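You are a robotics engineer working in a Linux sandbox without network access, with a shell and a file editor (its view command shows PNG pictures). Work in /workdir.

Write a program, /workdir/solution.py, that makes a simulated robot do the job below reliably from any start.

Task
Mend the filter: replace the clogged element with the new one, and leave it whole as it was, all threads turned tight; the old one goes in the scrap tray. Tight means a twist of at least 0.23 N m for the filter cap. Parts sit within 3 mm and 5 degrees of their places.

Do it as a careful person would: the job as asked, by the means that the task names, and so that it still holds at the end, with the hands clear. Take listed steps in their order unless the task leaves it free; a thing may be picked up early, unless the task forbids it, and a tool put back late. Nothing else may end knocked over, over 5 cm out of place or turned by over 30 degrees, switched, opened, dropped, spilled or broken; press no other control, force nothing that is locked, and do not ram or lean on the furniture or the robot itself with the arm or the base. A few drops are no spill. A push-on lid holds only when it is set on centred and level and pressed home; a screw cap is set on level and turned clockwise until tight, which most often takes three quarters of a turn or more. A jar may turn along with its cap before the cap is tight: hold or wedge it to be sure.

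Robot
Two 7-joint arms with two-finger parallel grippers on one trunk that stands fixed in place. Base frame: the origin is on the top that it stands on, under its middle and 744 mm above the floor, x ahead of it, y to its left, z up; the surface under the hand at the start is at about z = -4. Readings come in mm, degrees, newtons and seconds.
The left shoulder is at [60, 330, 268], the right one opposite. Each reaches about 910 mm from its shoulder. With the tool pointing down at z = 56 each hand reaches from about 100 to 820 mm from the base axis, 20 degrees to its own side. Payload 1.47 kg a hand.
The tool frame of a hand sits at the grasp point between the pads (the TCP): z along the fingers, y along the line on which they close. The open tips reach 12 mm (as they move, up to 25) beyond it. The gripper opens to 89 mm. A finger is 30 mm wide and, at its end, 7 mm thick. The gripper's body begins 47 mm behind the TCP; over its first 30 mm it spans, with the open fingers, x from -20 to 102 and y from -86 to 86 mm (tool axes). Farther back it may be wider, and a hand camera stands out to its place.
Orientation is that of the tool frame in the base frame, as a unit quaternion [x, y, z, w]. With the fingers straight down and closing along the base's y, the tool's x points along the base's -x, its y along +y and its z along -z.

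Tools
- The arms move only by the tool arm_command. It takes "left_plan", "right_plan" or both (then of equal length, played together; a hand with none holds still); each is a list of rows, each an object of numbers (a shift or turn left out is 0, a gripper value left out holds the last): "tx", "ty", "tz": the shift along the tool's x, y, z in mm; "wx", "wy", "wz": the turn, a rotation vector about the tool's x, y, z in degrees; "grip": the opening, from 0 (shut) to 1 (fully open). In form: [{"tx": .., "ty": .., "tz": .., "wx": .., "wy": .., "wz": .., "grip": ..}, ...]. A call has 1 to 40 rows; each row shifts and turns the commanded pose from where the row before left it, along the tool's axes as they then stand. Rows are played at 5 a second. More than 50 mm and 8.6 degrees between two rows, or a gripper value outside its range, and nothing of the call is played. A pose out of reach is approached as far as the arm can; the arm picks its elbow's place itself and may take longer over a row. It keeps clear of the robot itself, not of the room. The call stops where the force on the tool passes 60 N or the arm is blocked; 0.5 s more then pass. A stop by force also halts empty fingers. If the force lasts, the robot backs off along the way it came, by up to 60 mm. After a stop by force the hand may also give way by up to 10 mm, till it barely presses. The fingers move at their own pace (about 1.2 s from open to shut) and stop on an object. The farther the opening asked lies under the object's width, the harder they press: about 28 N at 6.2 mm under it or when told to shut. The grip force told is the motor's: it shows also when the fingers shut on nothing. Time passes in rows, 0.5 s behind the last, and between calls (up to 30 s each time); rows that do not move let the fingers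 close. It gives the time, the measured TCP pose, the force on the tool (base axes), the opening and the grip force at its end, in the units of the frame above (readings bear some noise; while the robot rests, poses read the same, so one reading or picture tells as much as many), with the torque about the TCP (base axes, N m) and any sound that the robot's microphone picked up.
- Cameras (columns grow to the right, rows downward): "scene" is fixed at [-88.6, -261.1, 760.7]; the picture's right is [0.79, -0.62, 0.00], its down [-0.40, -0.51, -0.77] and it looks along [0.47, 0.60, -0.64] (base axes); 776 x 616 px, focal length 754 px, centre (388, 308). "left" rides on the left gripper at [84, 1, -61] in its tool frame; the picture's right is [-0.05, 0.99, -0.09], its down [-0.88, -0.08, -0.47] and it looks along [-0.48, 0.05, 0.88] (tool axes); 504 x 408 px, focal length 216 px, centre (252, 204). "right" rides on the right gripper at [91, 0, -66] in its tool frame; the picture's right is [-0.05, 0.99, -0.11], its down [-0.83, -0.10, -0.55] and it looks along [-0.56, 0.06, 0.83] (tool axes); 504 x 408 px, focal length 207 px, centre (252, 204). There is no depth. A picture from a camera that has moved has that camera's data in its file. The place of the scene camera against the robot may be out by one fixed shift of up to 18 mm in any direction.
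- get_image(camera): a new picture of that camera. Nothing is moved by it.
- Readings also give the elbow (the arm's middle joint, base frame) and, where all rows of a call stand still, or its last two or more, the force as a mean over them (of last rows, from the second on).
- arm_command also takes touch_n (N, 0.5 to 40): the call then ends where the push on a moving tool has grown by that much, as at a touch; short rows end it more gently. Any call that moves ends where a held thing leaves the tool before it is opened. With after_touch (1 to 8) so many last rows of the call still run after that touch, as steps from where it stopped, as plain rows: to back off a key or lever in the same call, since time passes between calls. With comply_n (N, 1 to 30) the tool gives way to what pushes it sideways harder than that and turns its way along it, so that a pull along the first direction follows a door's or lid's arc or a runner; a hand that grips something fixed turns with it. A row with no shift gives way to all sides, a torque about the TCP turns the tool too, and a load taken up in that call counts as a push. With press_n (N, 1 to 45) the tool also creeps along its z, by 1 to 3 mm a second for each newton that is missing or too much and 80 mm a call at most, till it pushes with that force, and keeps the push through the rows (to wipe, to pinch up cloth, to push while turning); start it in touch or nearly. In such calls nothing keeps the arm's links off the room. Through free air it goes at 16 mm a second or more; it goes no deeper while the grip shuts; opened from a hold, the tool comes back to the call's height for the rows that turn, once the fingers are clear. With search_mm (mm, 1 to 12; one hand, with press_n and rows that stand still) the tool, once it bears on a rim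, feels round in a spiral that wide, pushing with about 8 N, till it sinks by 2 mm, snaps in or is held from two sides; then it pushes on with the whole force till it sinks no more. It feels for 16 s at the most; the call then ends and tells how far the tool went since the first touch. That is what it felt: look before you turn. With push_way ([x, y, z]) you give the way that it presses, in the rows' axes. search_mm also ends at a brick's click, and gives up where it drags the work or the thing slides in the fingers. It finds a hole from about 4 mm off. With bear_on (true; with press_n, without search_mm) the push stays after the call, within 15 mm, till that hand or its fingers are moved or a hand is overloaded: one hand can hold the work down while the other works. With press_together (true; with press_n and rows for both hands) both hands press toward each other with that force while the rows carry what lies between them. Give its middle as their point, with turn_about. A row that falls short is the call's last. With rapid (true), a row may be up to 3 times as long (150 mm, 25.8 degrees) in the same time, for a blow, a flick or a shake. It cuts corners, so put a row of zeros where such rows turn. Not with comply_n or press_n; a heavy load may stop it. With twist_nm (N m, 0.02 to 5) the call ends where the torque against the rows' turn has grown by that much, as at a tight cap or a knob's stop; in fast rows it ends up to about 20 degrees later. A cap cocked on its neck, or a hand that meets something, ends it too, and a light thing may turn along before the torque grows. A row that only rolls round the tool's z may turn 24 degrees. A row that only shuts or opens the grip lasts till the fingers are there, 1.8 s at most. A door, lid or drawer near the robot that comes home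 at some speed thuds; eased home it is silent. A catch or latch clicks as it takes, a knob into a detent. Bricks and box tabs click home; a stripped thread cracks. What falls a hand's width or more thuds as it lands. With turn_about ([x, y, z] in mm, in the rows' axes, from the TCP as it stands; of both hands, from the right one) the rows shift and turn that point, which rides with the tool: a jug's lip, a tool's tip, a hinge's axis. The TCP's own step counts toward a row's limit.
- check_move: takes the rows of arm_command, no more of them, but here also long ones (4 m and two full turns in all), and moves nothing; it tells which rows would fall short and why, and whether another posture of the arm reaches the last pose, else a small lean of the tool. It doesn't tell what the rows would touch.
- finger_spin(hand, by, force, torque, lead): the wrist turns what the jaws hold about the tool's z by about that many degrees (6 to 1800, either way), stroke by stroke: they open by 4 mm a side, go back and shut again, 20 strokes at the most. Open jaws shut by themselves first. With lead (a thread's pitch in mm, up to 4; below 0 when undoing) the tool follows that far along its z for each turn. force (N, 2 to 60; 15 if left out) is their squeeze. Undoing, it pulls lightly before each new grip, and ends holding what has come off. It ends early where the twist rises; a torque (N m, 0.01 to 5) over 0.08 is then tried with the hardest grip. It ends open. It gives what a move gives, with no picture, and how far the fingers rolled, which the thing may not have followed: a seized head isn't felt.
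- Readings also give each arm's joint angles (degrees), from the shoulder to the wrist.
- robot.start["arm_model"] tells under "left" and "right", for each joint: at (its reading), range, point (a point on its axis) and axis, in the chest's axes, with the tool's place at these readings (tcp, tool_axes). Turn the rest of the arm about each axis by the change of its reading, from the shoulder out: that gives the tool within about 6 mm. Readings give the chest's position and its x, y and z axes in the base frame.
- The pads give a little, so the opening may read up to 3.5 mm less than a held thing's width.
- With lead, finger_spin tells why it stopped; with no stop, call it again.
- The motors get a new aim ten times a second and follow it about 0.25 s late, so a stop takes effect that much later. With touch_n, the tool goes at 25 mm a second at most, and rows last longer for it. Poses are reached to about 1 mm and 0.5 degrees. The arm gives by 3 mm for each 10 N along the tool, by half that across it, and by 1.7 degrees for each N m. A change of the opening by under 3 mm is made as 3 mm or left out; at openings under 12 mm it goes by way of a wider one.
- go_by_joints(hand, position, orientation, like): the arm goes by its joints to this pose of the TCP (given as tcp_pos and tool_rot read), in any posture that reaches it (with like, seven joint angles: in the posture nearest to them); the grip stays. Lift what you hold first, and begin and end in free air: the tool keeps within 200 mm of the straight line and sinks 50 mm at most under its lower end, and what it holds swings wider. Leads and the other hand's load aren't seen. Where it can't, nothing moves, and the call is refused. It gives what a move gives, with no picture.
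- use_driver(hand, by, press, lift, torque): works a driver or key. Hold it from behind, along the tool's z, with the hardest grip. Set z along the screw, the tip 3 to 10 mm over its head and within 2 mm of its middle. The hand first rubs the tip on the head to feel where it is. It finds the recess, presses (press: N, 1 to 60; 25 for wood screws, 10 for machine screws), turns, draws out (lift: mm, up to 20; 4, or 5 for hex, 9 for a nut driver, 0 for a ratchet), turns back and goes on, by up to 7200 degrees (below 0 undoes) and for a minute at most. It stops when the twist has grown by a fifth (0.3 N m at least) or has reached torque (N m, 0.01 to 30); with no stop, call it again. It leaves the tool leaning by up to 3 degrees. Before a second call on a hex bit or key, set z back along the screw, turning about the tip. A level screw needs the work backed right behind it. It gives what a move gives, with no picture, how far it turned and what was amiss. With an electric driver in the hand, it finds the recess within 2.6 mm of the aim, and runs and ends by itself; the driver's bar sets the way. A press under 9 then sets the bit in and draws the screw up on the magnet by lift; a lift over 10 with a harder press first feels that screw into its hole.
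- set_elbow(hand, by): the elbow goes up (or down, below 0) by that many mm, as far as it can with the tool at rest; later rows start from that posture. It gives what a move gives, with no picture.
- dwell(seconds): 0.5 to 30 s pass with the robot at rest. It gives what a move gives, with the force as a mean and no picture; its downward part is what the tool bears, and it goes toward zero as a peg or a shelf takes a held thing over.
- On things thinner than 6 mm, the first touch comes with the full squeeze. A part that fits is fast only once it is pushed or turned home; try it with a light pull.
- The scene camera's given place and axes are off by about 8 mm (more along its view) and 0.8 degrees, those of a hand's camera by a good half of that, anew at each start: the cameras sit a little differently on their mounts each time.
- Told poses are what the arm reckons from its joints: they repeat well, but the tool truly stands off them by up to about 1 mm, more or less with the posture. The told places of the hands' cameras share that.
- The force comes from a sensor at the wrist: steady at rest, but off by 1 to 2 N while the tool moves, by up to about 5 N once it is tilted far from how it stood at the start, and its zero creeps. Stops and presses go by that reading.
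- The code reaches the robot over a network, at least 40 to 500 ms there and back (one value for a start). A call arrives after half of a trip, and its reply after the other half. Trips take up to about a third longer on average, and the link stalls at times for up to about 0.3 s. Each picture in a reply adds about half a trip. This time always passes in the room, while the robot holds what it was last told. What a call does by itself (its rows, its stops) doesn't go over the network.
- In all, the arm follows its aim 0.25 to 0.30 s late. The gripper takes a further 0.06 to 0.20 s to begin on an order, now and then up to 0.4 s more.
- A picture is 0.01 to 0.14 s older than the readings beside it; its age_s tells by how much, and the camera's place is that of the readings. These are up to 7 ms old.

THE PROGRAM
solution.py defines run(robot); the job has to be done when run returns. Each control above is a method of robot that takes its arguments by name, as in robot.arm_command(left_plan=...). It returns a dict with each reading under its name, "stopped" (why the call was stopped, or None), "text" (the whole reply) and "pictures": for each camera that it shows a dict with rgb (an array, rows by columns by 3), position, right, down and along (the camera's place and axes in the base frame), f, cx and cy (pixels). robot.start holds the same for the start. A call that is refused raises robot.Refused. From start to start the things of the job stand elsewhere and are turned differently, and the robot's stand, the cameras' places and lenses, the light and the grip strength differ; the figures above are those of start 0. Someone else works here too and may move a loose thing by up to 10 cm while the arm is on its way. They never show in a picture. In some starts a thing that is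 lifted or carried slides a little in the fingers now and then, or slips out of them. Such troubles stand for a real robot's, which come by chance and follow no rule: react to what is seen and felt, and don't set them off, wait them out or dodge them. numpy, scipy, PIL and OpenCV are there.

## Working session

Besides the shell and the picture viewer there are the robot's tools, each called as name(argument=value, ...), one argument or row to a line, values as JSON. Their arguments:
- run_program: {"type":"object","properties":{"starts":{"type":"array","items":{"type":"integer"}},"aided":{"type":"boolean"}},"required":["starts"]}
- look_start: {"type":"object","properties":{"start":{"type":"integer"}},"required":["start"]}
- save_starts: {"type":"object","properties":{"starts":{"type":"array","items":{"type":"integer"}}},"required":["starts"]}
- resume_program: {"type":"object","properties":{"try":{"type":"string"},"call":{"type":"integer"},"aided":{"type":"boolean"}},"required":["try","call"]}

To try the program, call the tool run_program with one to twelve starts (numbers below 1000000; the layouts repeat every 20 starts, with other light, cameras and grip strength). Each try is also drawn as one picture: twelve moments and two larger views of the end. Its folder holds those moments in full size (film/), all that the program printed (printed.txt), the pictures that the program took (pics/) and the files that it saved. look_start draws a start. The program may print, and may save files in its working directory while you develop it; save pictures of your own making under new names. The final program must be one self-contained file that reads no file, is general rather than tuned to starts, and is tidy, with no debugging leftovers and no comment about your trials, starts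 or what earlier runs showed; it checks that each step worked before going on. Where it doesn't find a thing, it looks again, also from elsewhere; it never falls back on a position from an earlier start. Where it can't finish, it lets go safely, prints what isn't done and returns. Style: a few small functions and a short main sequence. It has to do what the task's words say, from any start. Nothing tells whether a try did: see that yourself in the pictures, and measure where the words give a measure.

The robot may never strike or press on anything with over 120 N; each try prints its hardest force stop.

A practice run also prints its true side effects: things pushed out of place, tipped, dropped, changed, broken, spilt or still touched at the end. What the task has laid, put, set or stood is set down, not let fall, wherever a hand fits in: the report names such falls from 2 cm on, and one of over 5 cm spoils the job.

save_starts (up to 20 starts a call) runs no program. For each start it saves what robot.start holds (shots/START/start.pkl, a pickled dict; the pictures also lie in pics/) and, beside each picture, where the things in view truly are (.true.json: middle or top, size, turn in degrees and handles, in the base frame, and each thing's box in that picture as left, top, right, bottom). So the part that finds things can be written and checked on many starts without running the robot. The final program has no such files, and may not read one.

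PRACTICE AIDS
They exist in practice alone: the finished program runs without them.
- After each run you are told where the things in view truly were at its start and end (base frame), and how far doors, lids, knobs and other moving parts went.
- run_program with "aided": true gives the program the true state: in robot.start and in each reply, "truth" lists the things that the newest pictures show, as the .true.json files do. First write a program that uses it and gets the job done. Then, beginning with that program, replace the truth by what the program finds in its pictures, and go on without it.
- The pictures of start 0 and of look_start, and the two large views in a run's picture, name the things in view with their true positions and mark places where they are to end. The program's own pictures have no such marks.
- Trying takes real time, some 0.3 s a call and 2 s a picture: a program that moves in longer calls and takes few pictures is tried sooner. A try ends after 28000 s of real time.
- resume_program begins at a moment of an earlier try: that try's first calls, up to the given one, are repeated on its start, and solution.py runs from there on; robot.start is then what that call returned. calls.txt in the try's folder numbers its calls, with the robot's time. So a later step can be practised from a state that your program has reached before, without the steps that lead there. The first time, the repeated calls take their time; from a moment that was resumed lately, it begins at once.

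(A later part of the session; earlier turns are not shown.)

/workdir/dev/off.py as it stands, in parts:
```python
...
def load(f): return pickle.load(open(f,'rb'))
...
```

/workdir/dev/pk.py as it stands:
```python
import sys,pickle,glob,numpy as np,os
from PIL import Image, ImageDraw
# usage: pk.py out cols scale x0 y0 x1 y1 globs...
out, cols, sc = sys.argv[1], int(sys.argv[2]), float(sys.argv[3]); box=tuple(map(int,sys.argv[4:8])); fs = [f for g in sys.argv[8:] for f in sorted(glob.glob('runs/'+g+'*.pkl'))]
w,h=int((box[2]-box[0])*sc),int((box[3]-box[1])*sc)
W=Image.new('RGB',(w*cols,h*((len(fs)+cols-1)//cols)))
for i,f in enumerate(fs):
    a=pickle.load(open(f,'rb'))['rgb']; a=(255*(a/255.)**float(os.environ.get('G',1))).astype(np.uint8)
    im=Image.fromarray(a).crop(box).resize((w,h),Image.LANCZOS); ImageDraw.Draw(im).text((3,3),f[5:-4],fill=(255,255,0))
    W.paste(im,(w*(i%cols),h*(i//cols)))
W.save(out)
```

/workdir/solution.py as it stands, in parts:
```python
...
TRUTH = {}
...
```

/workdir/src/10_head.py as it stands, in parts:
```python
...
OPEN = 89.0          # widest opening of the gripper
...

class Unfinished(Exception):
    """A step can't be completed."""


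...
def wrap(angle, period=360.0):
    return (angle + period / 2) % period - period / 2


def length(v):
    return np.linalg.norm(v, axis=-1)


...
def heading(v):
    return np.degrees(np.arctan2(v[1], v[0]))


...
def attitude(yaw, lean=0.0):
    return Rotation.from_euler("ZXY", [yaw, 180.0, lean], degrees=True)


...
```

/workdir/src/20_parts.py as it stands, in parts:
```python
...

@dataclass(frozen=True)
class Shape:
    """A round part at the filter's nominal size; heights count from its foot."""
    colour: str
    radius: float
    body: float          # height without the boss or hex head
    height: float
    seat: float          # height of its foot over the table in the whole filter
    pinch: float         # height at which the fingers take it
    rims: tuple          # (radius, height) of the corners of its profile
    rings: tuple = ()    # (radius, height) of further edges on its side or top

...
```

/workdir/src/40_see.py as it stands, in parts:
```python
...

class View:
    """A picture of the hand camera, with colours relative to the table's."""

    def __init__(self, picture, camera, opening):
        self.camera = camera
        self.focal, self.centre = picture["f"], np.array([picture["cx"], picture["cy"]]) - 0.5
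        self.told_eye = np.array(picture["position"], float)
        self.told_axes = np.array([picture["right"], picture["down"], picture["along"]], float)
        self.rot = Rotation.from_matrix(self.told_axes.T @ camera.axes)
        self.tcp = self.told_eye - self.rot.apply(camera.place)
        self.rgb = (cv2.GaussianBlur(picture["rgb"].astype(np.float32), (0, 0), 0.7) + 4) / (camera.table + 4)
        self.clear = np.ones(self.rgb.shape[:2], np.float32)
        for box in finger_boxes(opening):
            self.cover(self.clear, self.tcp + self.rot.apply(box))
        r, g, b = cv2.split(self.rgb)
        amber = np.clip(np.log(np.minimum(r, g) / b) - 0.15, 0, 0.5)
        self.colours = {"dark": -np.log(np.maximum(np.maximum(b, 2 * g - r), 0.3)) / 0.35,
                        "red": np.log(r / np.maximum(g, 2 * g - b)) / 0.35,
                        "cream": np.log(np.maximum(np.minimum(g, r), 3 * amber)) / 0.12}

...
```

View /workdir/pics/t.png

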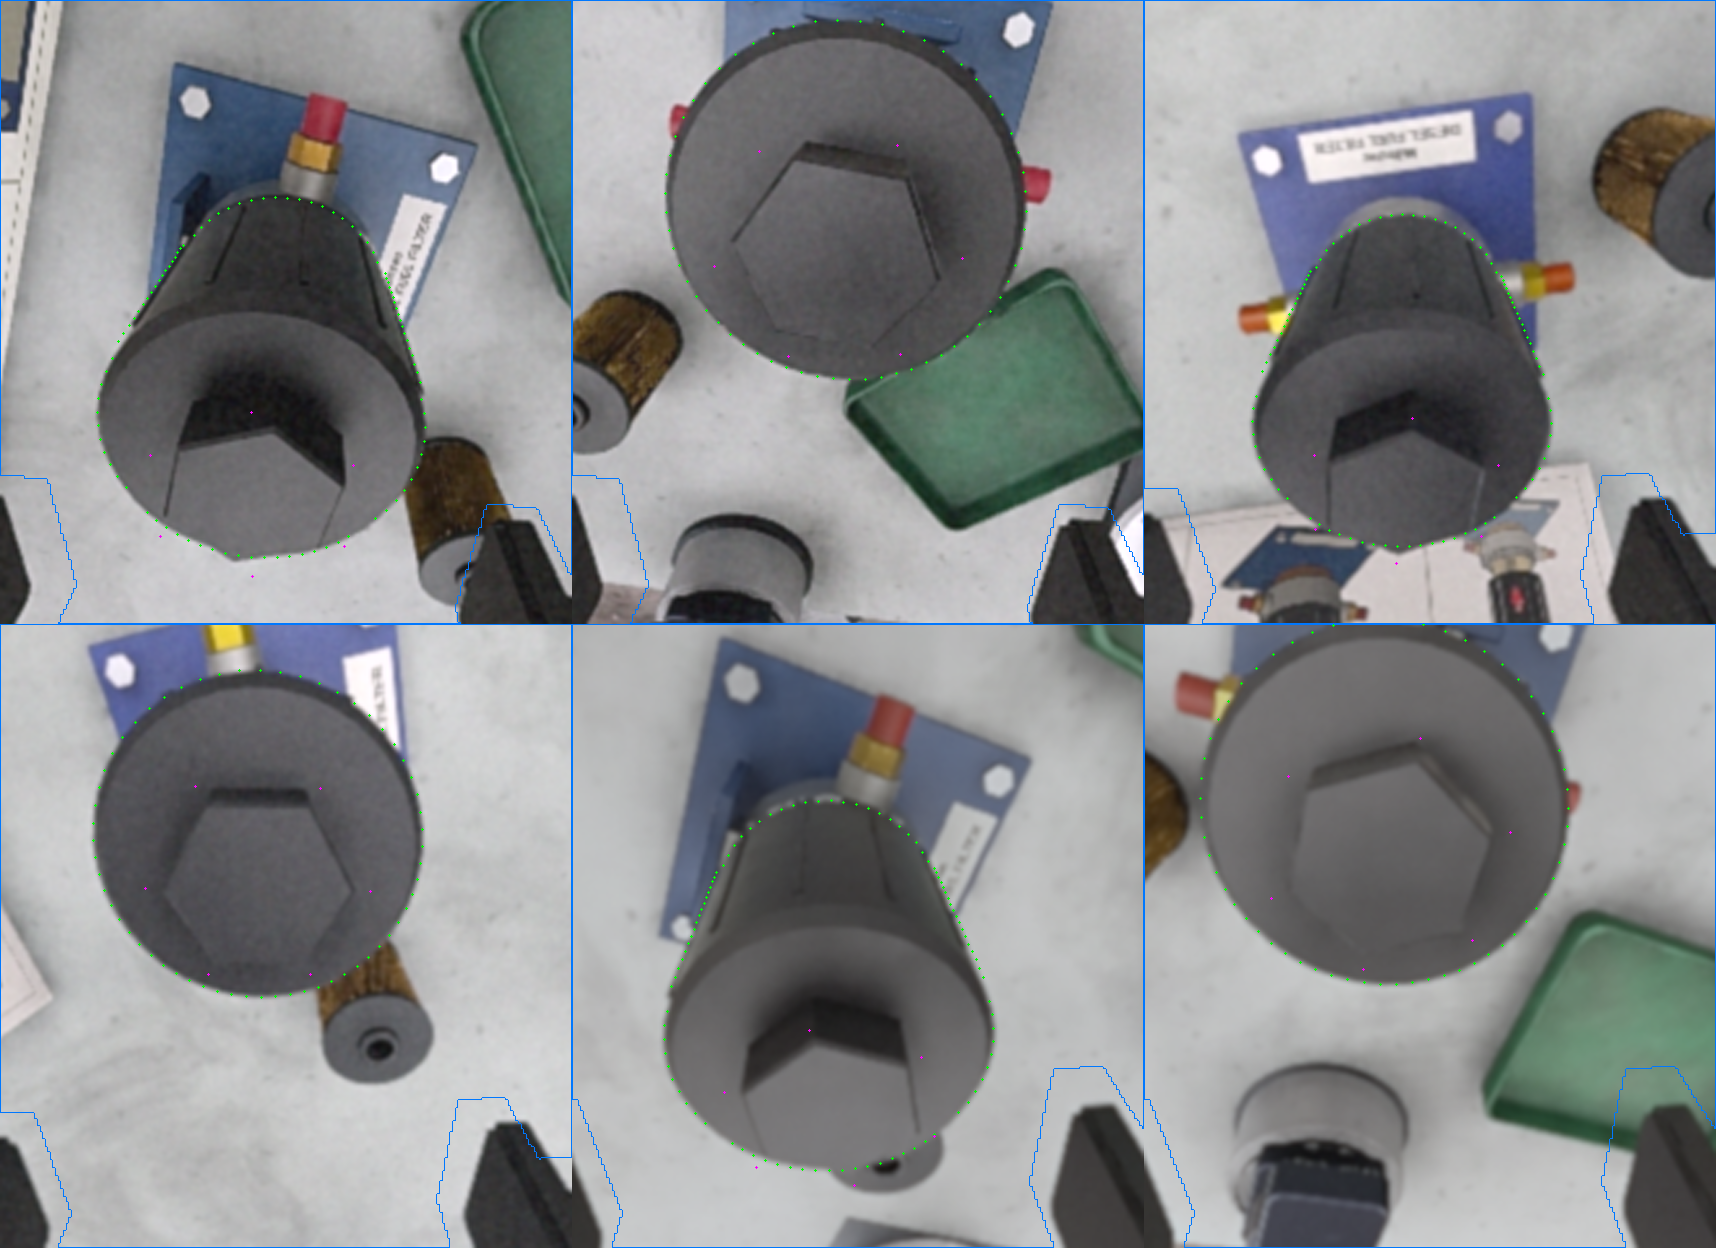

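```bash
cd /workdir && python - <<'E'
import pickle,numpy as np,json,glob
np.set_printoptions(precision=0,suppress=True,linewidth=200)
s=pickle.load(open('shots/0/start.pkl','rb'))
m=s['arm_model']['right']
for k in m: print(k,m[k])
print([k for k in s])
for i in range(20):
    s=pickle.load(open(f'shots/{i}/start.pkl','rb')); T={}
    for f in glob.glob(f'shots/{i}/pics/*.true.json'):
        j=json.load(open(f))
        for o in (j if isinstance(j,list) else j.get('things',[])): T[o['name']]=o
    g=lambda n,k='centre': np.array(T[n][k][:2]) if n in T else None
    print(i,'L',np.array(s['left_tcp_pos']),np.array(s['left_joint angles']),'R',np.array(s['right_tcp_pos']),np.array(s['right_joint angles']),'F',g('filter cap'),'N',g('new element'),'T',g('scrap tray'),'Lf',g('leaflet'),T.get('leaflet',{}).get('yaw'))
E
```

```text
at [48.03, 9.09, 3.57, 81.9, -0.59, 89.04, -128.45]
range [[-175.0, 175.0], [-116.0, 118.0], [-175.0, 175.0], [-3.0, 181.0], [-175.0, 175.0], [-95.0, 178.0], [-175.0, 175.0]]
point [[60.0, -330.0, 0.0], [60.0, -330.0, 0.0], [91.0, -295.6, 289.4], [123.1, -254.9, 281.1], [337.4, 13.9, 352.8], [337.4, 13.9, 352.8], [384.7, 73.4, 255.7]]
axis [[0.0, 0.0, 1.0], [-0.7435, 0.6687, 0.0], [0.1057, 0.1175, 0.9874], [-0.7832, 0.6217, 0.0098], [0.6215, 0.7832, -0.0169], [-0.7833, 0.6216, -0.0004], [0.0003, -0.0004, -1.0]]
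slides [False, False, False, False, False, False, False]
tcp [384.7, 73.3, 105.9]
tool_axes [[-1.0, -0.0003, -0.0003], [-0.0003, 1.0, -0.0004], [0.0003, -0.0004, -1.0]]
['stopped', 'text', 't', 'left_tcp_pos', 'left_tool_rot', 'left_force', 'left_wrist_torque', 'left_gripper_width', 'left_gripper_force', 'left_joint angles', 'left_elbow', 'right_tcp_pos', 'right_tool_rot', 'right_force', 'right_wrist_torque', 'right_gripper_width', 'right_gripper_force', 'right_joint angles', 'right_elbow', 'chest position', 'chest axes', 'pictures', 'arm_model']
0 L [435. 479. 407.] [-55. -14.  27. 100.   7.  92. 152.] R [385.  73. 374.] [  48.    9.    4.   82.   -1.   89. -128.] F [290. 160.] N [270. 303.] T [379.  22.] Lf [578. 256.] -94.0
1 L [322. 223. 424.] [  64.  -39.  -24.  114.  -15.  102. -138.] R [378. -99. 419.] [  44.  -14.   -7.  100.   -2.   94. -142.] F [245.  57.] N [220. 249.] T [ 258. -142.] Lf [534. -79.] -99.0
2 L [322. 221. 448.] [  48.  -33.  -15.  109.   -8.  104. -146.] R [319. -32. 410.] [  44.  -14.    4.  102.    1.   92. -132.] F [240.  88.] N [248. 217.] T None Lf [549. -45.] -79.0
3 L [392.   7. 439.] [  30.    1.   14.   81.   -0.   98. -136.] R [ 406. -304.  376.] [  79.  -46.  -46.  114.  -31.  100. -142.] F [318. -91.] N [204.  47.] T None Lf [545. -92.] -107.0
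4 L [410. 514. 387.] [-60. -17.  26. 106.   8.  89. 145.] R [318.  35. 420.] [  32.   -3.   21.   89.    1.   94. -126.] F [274. 120.] N [117. 116.] T None Lf [491. 187.] -90.0
5 L [343. 188. 433.] [  71.  -33.  -28.  108.  -15.  101. -136.] R [ 362. -150.  372.] [  61.  -26.  -22.  116.  -10.   88. -139.] F [311.  35.] N [352. 145.] T [ 257. -143.] Lf [612.  63.] -68.0
6 L [349. 304. 367.] [  46.  -42.  -26.  125.  -17.   94. -155.] R [461. -41. 355.] [  29.    3.    7.   92.   -0.   84. -144.] F [178.  78.] N [233. 207.] T None Lf [439. 210.] -76.0
7 L [328. 215. 382.] [  47.  -37.  -16.  122.   -9.   93. -146.] R [381. -92. 358.] [  48.  -15.  -10.  111.   -3.   84. -141.] F [293.  33.] N [291. 237.] T [ 175. -171.] Lf [506. 109.] -91.0
8 L [351. 173. 410.] [  57.  -28.  -20.  112.   -9.   95. -141.] R [ 362. -149.  408.] [  60.  -24.  -21.  109.   -9.   94. -140.] F [297.  18.] N [348. 191.] T [ 239. -214.] Lf [633. -14.] -104.0
9 L [358. 484. 411.] [-49. -26.  15. 111.   7.  95. 145.] R [316.  53. 403.] [  52.   -2.    4.   90.    0.   92. -124.] F [258. 139.] N [291. 277.] T [160. -12.] Lf [500. 159.] -92.0
10 L [362. 153. 336.] [  65.  -29.  -27.  123.  -12.   83. -137.] R [ 346. -183.  428.] [  67.  -31.  -26.  109.  -13.  100. -138.] F [274.  22.] N [348. 116.] T [ 255. -221.] Lf [582. -54.] -93.0
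11 L [353. 172. 427.] [  59.  -27.  -21.  108.  -10.   98. -141.] R [ 363. -146.  372.] [  58.  -25.  -20.  116.   -8.   88. -140.] F [535.  25.] N [418. -11.] T None Lf None None
12 L [322. 421. 410.] [-53. -39.  20. 118.  12. 100. 144.] R [392.  10. 419.] [  40.    2.    6.   82.   -0.   95. -134.] F [250. 160.] N [237. 343.] T None Lf [526. 207.] -64.0
13 L [355. 166. 383.] [  60.  -29.  -22.  116.  -11.   91. -140.] R [ 354. -170.  407.] [  65.  -29.  -25.  112.  -12.   95. -138.] F [243.  20.] N [178. 124.] T None Lf [523. 116.] -107.0
14 L [348. 436. 364.] [-56. -37.  24. 124.  14.  91. 144.] R [319.  30. 396.] [  50.   -5.    4.   95.    0.   90. -126.] F [277. 172.] N [318. 288.] T [145. -18.] Lf [577. 207.] -80.0
15 L [390. 499. 397.] [-65. -23.  29. 108.  11.  92. 142.] R [318.  39. 377.] [  50.   -5.    4.   98.    0.   87. -125.] F [278. 147.] N [256. 356.] T [375. -18.] Lf [580. 102.] -92.0
16 L [307. 243. 426.] [  50.  -40.  -17.  116.  -11.  103. -145.] R [391. -27. 409.] [  35.   -4.    7.   91.    0.   92. -138.] F [286.  90.] N [215. 207.] T [247. -99.] Lf [517.  30.] -71.0
17 L [293. 260. 430.] [  69.  -49.  -24.  116.  -19.  109. -134.] R [382. -90. 370.] [  45.  -14.   -7.  108.   -2.   86. -142.] F [314.  94.] N [163. 180.] T [ 287. -111.] Lf [565. -48.] -82.0
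18 L [356. 164. 391.] [  48.  -26.  -13.  115.   -6.   91. -144.] R [ 369. -127.  345.] [  57.  -22.  -19.  118.   -7.   83. -140.] F [305.   7.] N [326. 181.] T [ 164. -145.] Lf [ 536. -101.] -105.0
19 L [327. 216. 402.] [  63.  -39.  -24.  118.  -15.   98. -138.] R [ 372. -120.  411.] [  56.  -18.  -18.  104.   -6.   93. -141.] F [320.  36.] N [326. 162.] T [ 226. -161.] Lf None None
```

View /workdir/runs/009_start33/film.png

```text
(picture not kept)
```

```bash
cd /workdir && cat > src/50_arm.py <<'E'
# ---------------------------------------------------------------- the arm

class Arm:
    """The right arm, its camera and its latest readings."""

    def __init__(self, robot):
        self.robot = robot
        self.shoulder = np.add(robot.start["chest position"], robot.start["arm_model"]["right"]["point"][0])
        self.read(robot.start)
        picture, to_tool = robot.start["pictures"]["right"], self.rot.inv()
        self.camera = Camera(to_tool.apply(picture["position"] - self.pos),
                             to_tool.apply([picture["right"], picture["down"], picture["along"]]), np.zeros(6))

    def azimuth(self, point):
        return heading(np.asarray(point)[..., :3] - self.shoulder)

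    def read(self, reply):
        self.pos = np.array(reply["right_tcp_pos"], float)
        self.rot = Rotation.from_quat(reply["right_tool_rot"])
        self.opening, self.twist = reply["right_gripper_width"], reply["right_wrist_torque"][2]
        wound = self.azimuth(self.pos) - reply["right_joint angles"][6]
        self.yaw = wound + wrap(heading(self.rot.apply([0, 1, 0])) + 90 - wound)
        self.lean = np.degrees(np.arcsin(self.rot.apply([1, 0, 0])[2]))
        self.pose = np.r_[self.pos, self.yaw, self.lean]

    def rows(self, poses, step=40.0, turn=8.0):
        """Rows that lead from here through the poses."""
        rows, pos, rot = [], self.pos, self.rot
        for pose in stages([self.pose, *poses], step, turn):
            to_tool, rot = rot.inv(), attitude(*pose[3:])
            row = np.r_[to_tool.apply(pose[:3] - pos), (to_tool * rot).as_rotvec(degrees=True)]
            rows.append(dict(zip(("tx", "ty", "tz", "wx", "wy", "wz"), row.tolist())))
            pos = pose[:3]
        return rows

    def play(self, rows, **guard):
        """Play rows; true if they ended at the touch or twist that was asked for."""
        for first in range(0, len(rows), 40):
            reply = self.robot.arm_command(right_plan=rows[first:first + 40], **guard)
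            self.read(reply)
            if reply["stopped"]:
                if "asked" not in reply["stopped"] and "search_mm" not in guard:
                    raise Mishap(reply["stopped"])
                return True
        return False

    def go(self, *poses, step=40.0, turn=8.0, **guard):
        touched = self.play(self.rows(poses, step, turn) + [{}], **guard)
        if not touched and length(self.pose - poses[-1]) > 8:
            raise Mishap("the arm fell short")
        return touched

    def reaches(self, poses):
        return "every row is in reach" in self.robot.check_move(right_plan=self.rows(poses, 120.0, 30.0))["text"]

    def rise(self, by, step=10.0, **guard):
        return self.go(raised(self.pose, by), step=step, **guard)

    def roll(self, by, step=20.0, lead=0.0, **guard):
        count = max(1, int(np.ceil(abs(by) / step)))
        return self.play([{"wz": float(by / count), "tz": float(lead * by / 360 / count)}] * count, **guard)

    def grip(self, opening):
        self.play([{"grip": float(min(opening / OPEN, 1))}])

    def look(self):
        return View(self.robot.get_image(camera="right")["pictures"]["right"], self.camera, self.opening)


def park_left_arm(robot):
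    """Swing the left arm out to its own side, with its elbow away from the work."""
    place = [295.0, 737.0, 400.0]
    robot.go_by_joints(hand="left", position=place, orientation=attitude(180).as_quat().tolist(),
                       like=[-150, 0, 90, 90, 0, 90, 150])


E
python - <<'E'
s=open('/workdir/src/10_head.py').read()
s=s.replace('''class Unfinished(Exception):
    """A step can't be completed."""
''','''class Mishap(Exception):
    """Something didn't go as planned."""
''')
s=s.replace("np.arctan2(v[1], v[0])","np.arctan2(v[..., 1], v[..., 0])")
s+='''def raised(pose, by):
    return pose + np.array([0, 0, by, 0, 0])


def stages(poses, step, turn):
    """The straight way through the poses, cut into steps of at most so many mm and degrees."""
    counts = [max(1, length(d[:3]) / step, length(d[3:]) / turn) for d in np.diff(poses, axis=0)]
    return np.vstack([np.linspace(a, b, int(np.ceil(n)) + 1)[1:] for a, b, n in zip(poses, poses[1:], counts)])


'''
open('/workdir/src/10_head.py','w').write(s)
s=open('/workdir/src/40_see.py').read()
s=s.replace('''class View:
''','''@dataclass
class Camera:
    """The hand camera's told place and axes on the tool, their error (shift, turn) and the table's colour to it."""
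    place: np.ndarray
    axes: np.ndarray
    error: np.ndarray
    table: np.ndarray = None


class View:
''')
s=s.replace('''        self.camera = camera
''','''        self.camera = camera
        if camera.table is None:
            camera.table = np.median(picture["rgb"][40:240, 100:400], axis=(0, 1)).astype(np.float32)
''')
open('/workdir/src/40_see.py','w').write(s)
import pickle,numpy as np
for i in (0,1,3):
    s=pickle.load(open(f'/workdir/shots/{i}/start.pkl','rb')); m=s['arm_model']['left']
    print(i,m['at'],m['axis'],m['point'],m['tcp'])
E
cat > dev/hook.py <<'E'

# ---- dev recorder
import pickle as _pk, sys as _sys, time as _time
_LOG = open('log.txt', 'w'); TRUTH = {}
np.set_printoptions(precision=2, suppress=True, linewidth=200)
def log(*a): print(*a, file=_LOG); _LOG.flush()
def _where():
    f = _sys._getframe(2); out = []
    while f and f.f_code.co_name != 'run':
        if f.f_code.co_name not in ('play', 'go', 'look', '<lambda>', '<listcomp>', 'wrapped'): out.append(f.f_code.co_name)
        f = f.f_back
    return '.'.join(out[::-1][-3:])
class _Rec:
    def __init__(s, robot):
        s._r = robot; s.start = robot.start; s.Refused = robot.Refused; s.n = 0; s.last = robot.start; s._upd(robot.start)
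        _pk.dump({k: v for k, v in robot.start.items()}, open('start.pk', 'wb'))
    def _upd(s, r):
        for o in r.get('truth', []): TRUTH[o['name']] = o
    def __getattr__(s, name):
        def call(**k):
            r = getattr(s._r, name)(**k); s.n += 1; s._upd(r); w = _where()
            if name == 'get_image':
                p = dict(r['pictures'][k['camera']]); p.update(truth=dict(TRUTH), width=s.last['right_gripper_width'], side=k['camera'], tcp=np.array(s.last['right_tcp_pos']), rot=s.last['right_tool_rot'])
                _pk.dump(p, open(f'{s.n:03d}_{w}.pkl', 'wb')); log(s.n, w, 'PIC')
            elif name == 'check_move': log(s.n, w, 'CHECK', r['text'][:200].replace('\n', ' '))
            else:
                s.last = r
                extra = {k: str(v)[:150] for k, v in r.items() if not k.startswith(('left_', 'right_', 'chest', 'stopped in', 'right joints', 'left joints')) and k not in ('t', 'text', 'pictures', 'truth', 'stopped', 'arm_model')}
                log(s.n, w, 't', r['t'], r['right_tcp_pos'], 'F', r['right_force'], 'Tz', r['right_wrist_torque'][2], 'w', r['right_gripper_width'], r['right_gripper_force'], 'j', np.round(r['right_joint angles']).astype(int).tolist(), (r['stopped'] or '')[:60], extra or '')
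            return r
        return call
_run = run
def run(robot):
    _run(_Rec(robot))
E
cat > dev/e6.py <<'E'
def run(robot):
    arm = Arm(robot)
    m = robot.start['arm_model']['left']; s = -np.sign(m['axis'][6][2])
    like = np.array([150, 0, -90, 90, 0, 90, -120]) * [s, 1, s, 1, s, 1, s]
    try:
        r = robot.go_by_joints(hand="left", position=[295., 737., 400.], orientation=attitude(180).as_quat().tolist(), like=like.tolist())
        print(s, r['t'], r['left_joint angles'], r['left_elbow'], r['left_tcp_pos'], r['stopped'])
    except robot.Refused as e: print('refused', e)
    for p in [(330,0,400),(310,170,370),(310,-190,400),(480,-200,400)]:
        arm.go(np.r_[p, arm.azimuth(p)+130, 12]); arm.look()
    robot.get_image(camera='scene')
    cap = TRUTH['filter cap']; c = np.r_[cap['centre'][:2], cap['foot_top_z'][1]]
    y0 = arm.azimuth(c)+90; y0 += wrap(cap['yaw']-90-y0, 60)
    arm.go(np.r_[c[:2], 370, y0, 0], np.r_[c+[0,0,40], y0, 0]); arm.grip(56); arm.go(np.r_[c+[0,0,15], y0, 0], touch_n=4)
    w = []
    for k in range(5):
        arm.grip(0); w.append((arm.opening, arm.twist)); arm.grip(56); arm.roll(12)
    print(w); arm.rise(60)
E
cat src/*.py dev/e6.py dev/hook.py > solution.py
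```

```text
0 [-54.67, -14.35, 27.39, 100.54, 6.57, 92.29, 152.27] [[0.0, 0.0, -1.0], [-0.8158, 0.5783, 0.0], [0.1434, 0.2023, -0.9688], [-0.4666, 0.8771, 0.1141], [-0.8843, -0.4653, -0.0393], [-0.4656, 0.885, -0.0003], [0.0005, 0.0006, 1.0]] [[60.0, 330.0, 0.0], [60.0, 330.0, 0.0], [18.0, 270.7, 283.9], [63.8, 293.6, 295.4], [368.1, 443.7, 385.8], [368.1, 443.7, 385.8], [435.3, 479.1, 288.8]] [435.3, 479.0, 139.0]
1 [63.64, -38.93, -23.61, 113.95, -14.91, 102.14, -138.26] [[0.0, 0.0, -1.0], [0.896, 0.444, 0.0], [0.279, -0.5631, -0.7779], [0.6827, 0.686, -0.2517], [-0.7305, 0.6497, -0.2105], [0.6646, 0.7472, -0.0002], [0.0, 0.0003, 1.0]] [[60.0, 330.0, 0.0], [60.0, 330.0, 0.0], [-21.7, 495.0, 228.0], [13.7, 470.8, 258.2], [265.4, 273.7, 403.5], [265.4, 273.7, 403.5], [322.2, 223.1, 306.5]] [322.2, 223.1, 156.7]
3 [30.07, 1.2, 14.45, 80.57, -0.34, 98.16, -135.55] [[0.0, 0.0, -1.0], [0.5011, 0.8654, 0.0], [-0.0181, 0.0105, -0.9998], [0.7011, 0.713, -0.0052], [-0.7061, 0.6933, -0.1438], [0.7005, 0.7136, 0.0006], [-0.0018, 0.0009, 1.0]] [[60.0, 330.0, 0.0], [60.0, 330.0, 0.0], [65.3, 326.9, 293.0], [102.7, 290.1, 291.9], [336.9, 60.8, 417.8], [336.9, 60.8, 417.8], [391.3, 7.4, 321.0]] [391.6, 7.3, 171.2]
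```

run_program(
  starts=[0,1,2,3,4,6,9,11,12,13,15,17],
  aided=true,
)

```text
start 0: the program ran to its end; ended at 40 s after 29 calls; force stops 0; side effects: none; picture: runs/010_start0/film.png
truly, at the start (base frame, mm): new element middle [270.0, 303.0, 32.0], turned -62.0 degrees; filter cap middle [290.0, 160.0, 103.0], turned 177.0 degrees; diesel scrap top [379.0, 22.0, 0.0], turned -79.0 degrees; scrap tray middle [379.0, 22.0, 8.0], turned -79.0 degrees; leaflet middle [578.0, 256.0, 121.0], turned -94.0 degrees
truly, at the end (base frame, mm): new element middle [270.0, 303.0, 32.0], turned -62.0 degrees; filter cap middle [290.0, 160.0, 103.0], turned 177.0 degrees; diesel scrap top [379.0, 22.0, 0.0], turned -79.0 degrees; scrap tray middle [379.0, 22.0, 8.0], turned -79.0 degrees; leaflet middle [578.0, 256.0, 121.0], turned -94.0 degrees
-1.0 2.6 [-143.1, 2.0, 84.7, 88.3, -2.0, 91.5, 121.5] [79.0, 380.9, 561.1] [294.7, 737.3, 400.3] None
[(37.5, 0.0), (36.8, 0.0), (34.5, 0.0), (34.5, -0.01), (36.8, 0.0)]

start 1: the program ran to its end; ended at 56 s after 29 calls; force stops 0; side effects: none; picture: runs/010_start1/film.png
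truly, at the start (base frame, mm): new element middle [220.0, 249.0, 37.0], turned -85.0 degrees; filter cap middle [245.0, 57.0, 109.0], turned -93.0 degrees; diesel scrap top [258.0, -142.0, 3.0], turned -64.0 degrees; leaflet middle [534.0, -79.0, 135.0], turned -99.0 degrees; scrap tray middle [258.0, -142.0, 11.0], turned -64.0 degrees
truly, at the end (base frame, mm): new element middle [220.0, 249.0, 37.0], turned -85.0 degrees; filter cap middle [245.0, 57.0, 109.0], turned -93.0 degrees; diesel scrap top [258.0, -142.0, 3.0], turned -64.0 degrees; scrap tray middle [258.0, -142.0, 11.0], turned -64.0 degrees; leaflet middle [534.0, -79.0, 135.0], turned -99.0 degrees
-1.0 6.1 [-144.4, 1.4, 85.7, 88.4, -1.6, 91.4, 121.4] [80.9, 378.9, 561.1] [294.9, 737.1, 400.2] None
[(39.2, 0.0), (38.1, 0.03), (35.5, -0.02), (35.9, 0.02), (38.5, 0.0)]

start 2: the program ran to its end; ended at 44 s after 29 calls; force stops 0; side effects: none; picture: runs/010_start2/film.png
truly, at the start (base frame, mm): new element middle [248.0, 217.0, 35.0], turned -62.0 degrees; filter cap middle [240.0, 88.0, 114.0], turned 160.0 degrees; diesel scrap top [170.0, -172.0, -2.0], turned -129.0 degrees; leaflet middle [549.0, -45.0, 122.0], turned -79.0 degrees
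truly, at the end (base frame, mm): new element middle [248.0, 217.0, 35.0], turned -62.0 degrees; filter cap middle [240.0, 88.0, 114.0], turned 159.0 degrees; diesel scrap top [170.0, -172.0, -2.0], turned -129.0 degrees; scrap tray middle [170.0, -172.0, 6.0], turned -129.0 degrees; leaflet middle [549.0, -45.0, 122.0], turned -79.0 degrees
-1.0 6.0 [-142.1, 2.1, 83.9, 88.3, -2.2, 91.6, 121.8] [79.2, 381.0, 561.0] [295.2, 736.6, 400.1] None
[(41.9, 0.04), (41.2, 0.02), (38.8, -0.02), (38.4, 0.02), (41.2, 0.0)]

start 3: the program ran to its end; ended at 44 s after 29 calls; force stops 0; side effects: none; picture: runs/010_start3/film.png
truly, at the start (base frame, mm): new element middle [204.0, 47.0, 33.0], turned 153.0 degrees; filter cap middle [318.0, -91.0, 113.0], turned -129.0 degrees; diesel scrap top [164.0, -174.0, -5.0], turned -53.0 degrees; leaflet middle [545.0, -92.0, 120.0], turned -107.0 degrees
truly, at the end (base frame, mm): new element middle [204.0, 47.0, 33.0], turned 153.0 degrees; filter cap middle [318.0, -91.0, 113.0], turned -129.0 degrees; diesel scrap top [164.0, -174.0, -5.0], turned -53.0 degrees; leaflet middle [545.0, -92.0, 120.0], turned -107.0 degrees; scrap tray middle [164.0, -174.0, 3.0], turned -53.0 degrees
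-1.0 5.8 [-142.9, 2.6, 85.0, 88.3, -2.5, 91.5, 121.9] [77.0, 383.0, 561.0] [295.0, 737.6, 400.0] None
[(42.5, 0.0), (41.5, -0.02), (38.8, 0.0), (38.8, 0.0), (41.5, 0.03)]

start 4: the program ran to its end; ended at 42 s after 29 calls; force stops 0; side effects: none; picture: runs/010_start4/film.png
truly, at the start (base frame, mm): new element middle [117.0, 116.0, 28.0], turned 55.0 degrees; filter cap middle [274.0, 120.0, 96.0], turned -86.0 degrees; diesel scrap top [135.0, -2.0, -3.0], turned -95.0 degrees; leaflet middle [491.0, 187.0, 130.0], turned -90.0 degrees
truly, at the end (base frame, mm): new element middle [117.0, 116.0, 28.0], turned 55.0 degrees; filter cap middle [274.0, 120.0, 96.0], turned -86.0 degrees; diesel scrap top [135.0, -2.0, -3.0], turned -95.0 degrees; leaflet middle [491.0, 187.0, 130.0], turned -90.0 degrees; scrap tray middle [135.0, -2.0, 6.0], turned -95.0 degrees
-1.0 2.5 [-142.5, 2.3, 84.4, 88.2, -2.4, 91.6, 121.6] [77.9, 381.9, 561.1] [294.7, 736.9, 400.5] None
[(36.8, 0.01), (36.1, -0.01), (33.6, 0.0), (33.6, 0.0), (36.1, 0.0)]

start 6: the program ran to its end; ended at 43 s after 29 calls; force stops 0; side effects: none; picture: runs/010_start6/film.png
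truly, at the start (base frame, mm): new element middle [233.0, 207.0, 38.0], turned 95.0 degrees; filter cap middle [178.0, 78.0, 112.0], turned -75.0 degrees; diesel scrap top [151.0, -142.0, 2.0], turned -101.0 degrees; leaflet middle [439.0, 210.0, 134.0], turned -76.0 degrees
truly, at the end (base frame, mm): new element middle [233.0, 207.0, 38.0], turned 95.0 degrees; filter cap middle [178.0, 78.0, 112.0], turned -75.0 degrees; diesel scrap top [151.0, -142.0, 2.0], turned -101.0 degrees; scrap tray middle [151.0, -142.0, 10.0], turned -101.0 degrees; leaflet middle [439.0, 210.0, 134.0], turned -76.0 degrees
-1.0 6.2 [-143.3, 2.2, 85.1, 88.4, -2.2, 91.4, 121.9] [78.8, 380.9, 560.8] [295.1, 737.2, 399.9] None
[(40.8, 0.0), (40.0, 0.0), (37.2, 0.0), (37.2, 0.02), (40.0, 0.0)]

start 9: the program ran to its end; ended at 47 s after 29 calls; force stops 0; side effects: none; picture: runs/010_start9/film.png
truly, at the start (base frame, mm): new element middle [291.0, 277.0, 32.0], turned -120.0 degrees; filter cap middle [258.0, 139.0, 106.0], turned -88.0 degrees; diesel scrap top [160.0, -12.0, -2.0], turned -104.0 degrees; leaflet middle [500.0, 159.0, 133.0], turned -92.0 degrees; scrap tray middle [160.0, -12.0, 6.0], turned -104.0 degrees
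truly, at the end (base frame, mm): new element middle [291.0, 277.0, 32.0], turned -120.0 degrees; filter cap middle [258.0, 139.0, 106.0], turned -88.0 degrees; diesel scrap top [160.0, -12.0, -2.0], turned -104.0 degrees; leaflet middle [500.0, 159.0, 133.0], turned -92.0 degrees; scrap tray middle [160.0, -12.0, 6.0], turned -104.0 degrees
-1.0 2.8 [-143.3, 2.6, 85.6, 88.2, -2.8, 91.6, 122.0] [77.0, 382.1, 561.0] [295.0, 736.9, 400.4] None
[(40.5, 0.0), (39.6, 0.0), (37.2, 0.01), (36.9, 0.02), (39.3, 0.03)]

start 11: the program ran to its end; ended at 51 s after 29 calls; force stops 0; side effects: none; picture: runs/010_start11/film.png
truly, at the start (base frame, mm): new element middle [418.0, -11.0, 33.0], turned 7.0 degrees; filter cap middle [535.0, 25.0, 107.0], turned 111.0 degrees; diesel scrap top [798.0, -21.0, -1.0], turned -35.0 degrees
truly, at the end (base frame, mm): new element middle [418.0, -11.0, 33.0], turned 7.0 degrees; filter cap middle [535.0, 25.0, 107.0], turned 111.0 degrees; diesel scrap top [798.0, -21.0, -1.0], turned -35.0 degrees; leaflet middle [631.0, 284.0, 129.0], turned 5.0 degrees; scrap tray middle [798.0, -21.0, 7.0], turned -35.0 degrees
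-1.0 6.0 [-144.2, 0.2, 84.3, 88.6, 0.0, 91.1, 120.0] [86.0, 376.0, 561.0] [295.6, 736.9, 400.2] None
[(39.6, 0.03), (38.9, 0.01), (36.0, 0.0), (36.4, 0.02), (38.9, -0.01)]

start 12: the program ran to its end; ended at 39 s after 29 calls; force stops 0; side effects: none; picture: runs/010_start12/film.png
truly, at the start (base frame, mm): new element middle [237.0, 343.0, 30.0], turned 118.0 degrees; filter cap middle [250.0, 160.0, 99.0], turned -79.0 degrees; diesel scrap top [140.0, 42.0, -3.0], turned -77.0 degrees; leaflet middle [526.0, 207.0, 133.0], turned -64.0 degrees
truly, at the end (base frame, mm): new element middle [237.0, 343.0, 30.0], turned 118.0 degrees; filter cap middle [250.0, 160.0, 99.0], turned -79.0 degrees; diesel scrap top [140.0, 42.0, -3.0], turned -77.0 degrees; scrap tray middle [140.0, 42.0, 5.0], turned -77.0 degrees; leaflet middle [526.0, 207.0, 133.0], turned -64.0 degrees
-1.0 2.6 [-141.4, 1.0, 82.1, 88.4, -0.9, 91.4, 121.0] [83.0, 378.1, 561.0] [294.4, 737.0, 400.0] None
[(38.1, 0.0), (36.9, -0.02), (34.4, -0.04), (34.7, 0.01), (37.2, -0.02)]

start 13: the program ran to its end; ended at 42 s after 29 calls; force stops 0; side effects: none; picture: runs/010_start13/film.png
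truly, at the start (base frame, mm): new element middle [178.0, 124.0, 38.0], turned 15.0 degrees; filter cap middle [243.0, 20.0, 113.0], turned 31.0 degrees; diesel scrap top [118.0, -168.0, 3.0], turned -94.0 degrees; leaflet middle [523.0, 116.0, 130.0], turned -107.0 degrees
truly, at the end (base frame, mm): new element middle [178.0, 124.0, 38.0], turned 15.0 degrees; filter cap middle [243.0, 20.0, 113.0], turned 31.0 degrees; diesel scrap top [118.0, -168.0, 3.0], turned -94.0 degrees; scrap tray middle [118.0, -168.0, 12.0], turned -94.0 degrees; leaflet middle [523.0, 116.0, 130.0], turned -107.0 degrees
-1.0 5.9 [-143.2, 2.4, 85.1, 88.3, -2.4, 91.6, 122.0] [77.9, 382.1, 560.8] [294.8, 737.0, 400.3] None
[(40.4, 0.0), (39.6, 0.0), (37.2, -0.01), (36.8, 0.01), (39.6, 0.01)]

start 15: the program ran to its end; ended at 47 s after 29 calls; force stops 0; side effects: none; picture: runs/010_start15/film.png
truly, at the start (base frame, mm): new element middle [256.0, 356.0, 28.0], turned -51.0 degrees; filter cap middle [278.0, 147.0, 98.0], turned 122.0 degrees; diesel scrap top [375.0, -18.0, -4.0], turned -80.0 degrees; scrap tray middle [375.0, -18.0, 4.0], turned -80.0 degrees; leaflet middle [580.0, 102.0, 116.0], turned -92.0 degrees
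truly, at the end (base frame, mm): new element middle [256.0, 356.0, 28.0], turned -51.0 degrees; filter cap middle [278.0, 147.0, 98.0], turned 121.0 degrees; diesel scrap top [375.0, -18.0, -4.0], turned -80.0 degrees; scrap tray middle [375.0, -18.0, 4.0], turned -80.0 degrees; leaflet middle [580.0, 102.0, 116.0], turned -92.0 degrees
-1.0 2.5 [-142.4, 2.1, 84.1, 88.3, -2.1, 91.6, 121.7] [79.2, 380.8, 561.2] [295.1, 736.6, 400.1] None
[(37.1, 0.0), (36.4, 0.01), (34.0, 0.0), (34.0, 0.01), (36.4, 0.0)]

start 17: the program ran to its end; ended at 46 s after 29 calls; force stops 0; side effects: none; picture: runs/010_start17/film.png
truly, at the start (base frame, mm): new element middle [163.0, 180.0, 31.0], turned -108.0 degrees; filter cap middle [314.0, 94.0, 105.0], turned -93.0 degrees; diesel scrap top [287.0, -111.0, -4.0], turned -119.0 degrees; leaflet middle [565.0, -48.0, 119.0], turned -82.0 degrees; scrap tray middle [287.0, -111.0, 4.0], turned -119.0 degrees
truly, at the end (base frame, mm): new element middle [163.0, 180.0, 31.0], turned -108.0 degrees; filter cap middle [314.0, 94.0, 105.0], turned -93.0 degrees; diesel scrap top [287.0, -111.0, -4.0], turned -119.0 degrees; scrap tray middle [287.0, -111.0, 4.0], turned -119.0 degrees; leaflet middle [565.0, -48.0, 119.0], turned -82.0 degrees
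-1.0 6.0 [-144.2, 1.9, 85.5, 88.4, -1.7, 91.5, 121.2] [79.0, 381.0, 561.1] [294.5, 737.2, 400.2] None
[(40.8, 0.0), (40.0, -0.03), (37.2, 0.0), (37.2, 0.01), (40.0, 0.02)]
```

```bash
cd /workdir && ls runs/010_start0 && python dev/pk.py pics/t.png 4 0.92 0 0 504 408 '010_start0/00[3-9]' '010_start4/00[3-9]' '010_start11/00[3-9]' '010_start13/00[3-9]' '010_start15/00[3-9]'
```

```text
003_.pkl
005_.pkl
007_.pkl
009_.pkl
010_.pkl
calls.txt
film
film.png
log.txt
pics
printed.txt
solution.py
start.pk
```

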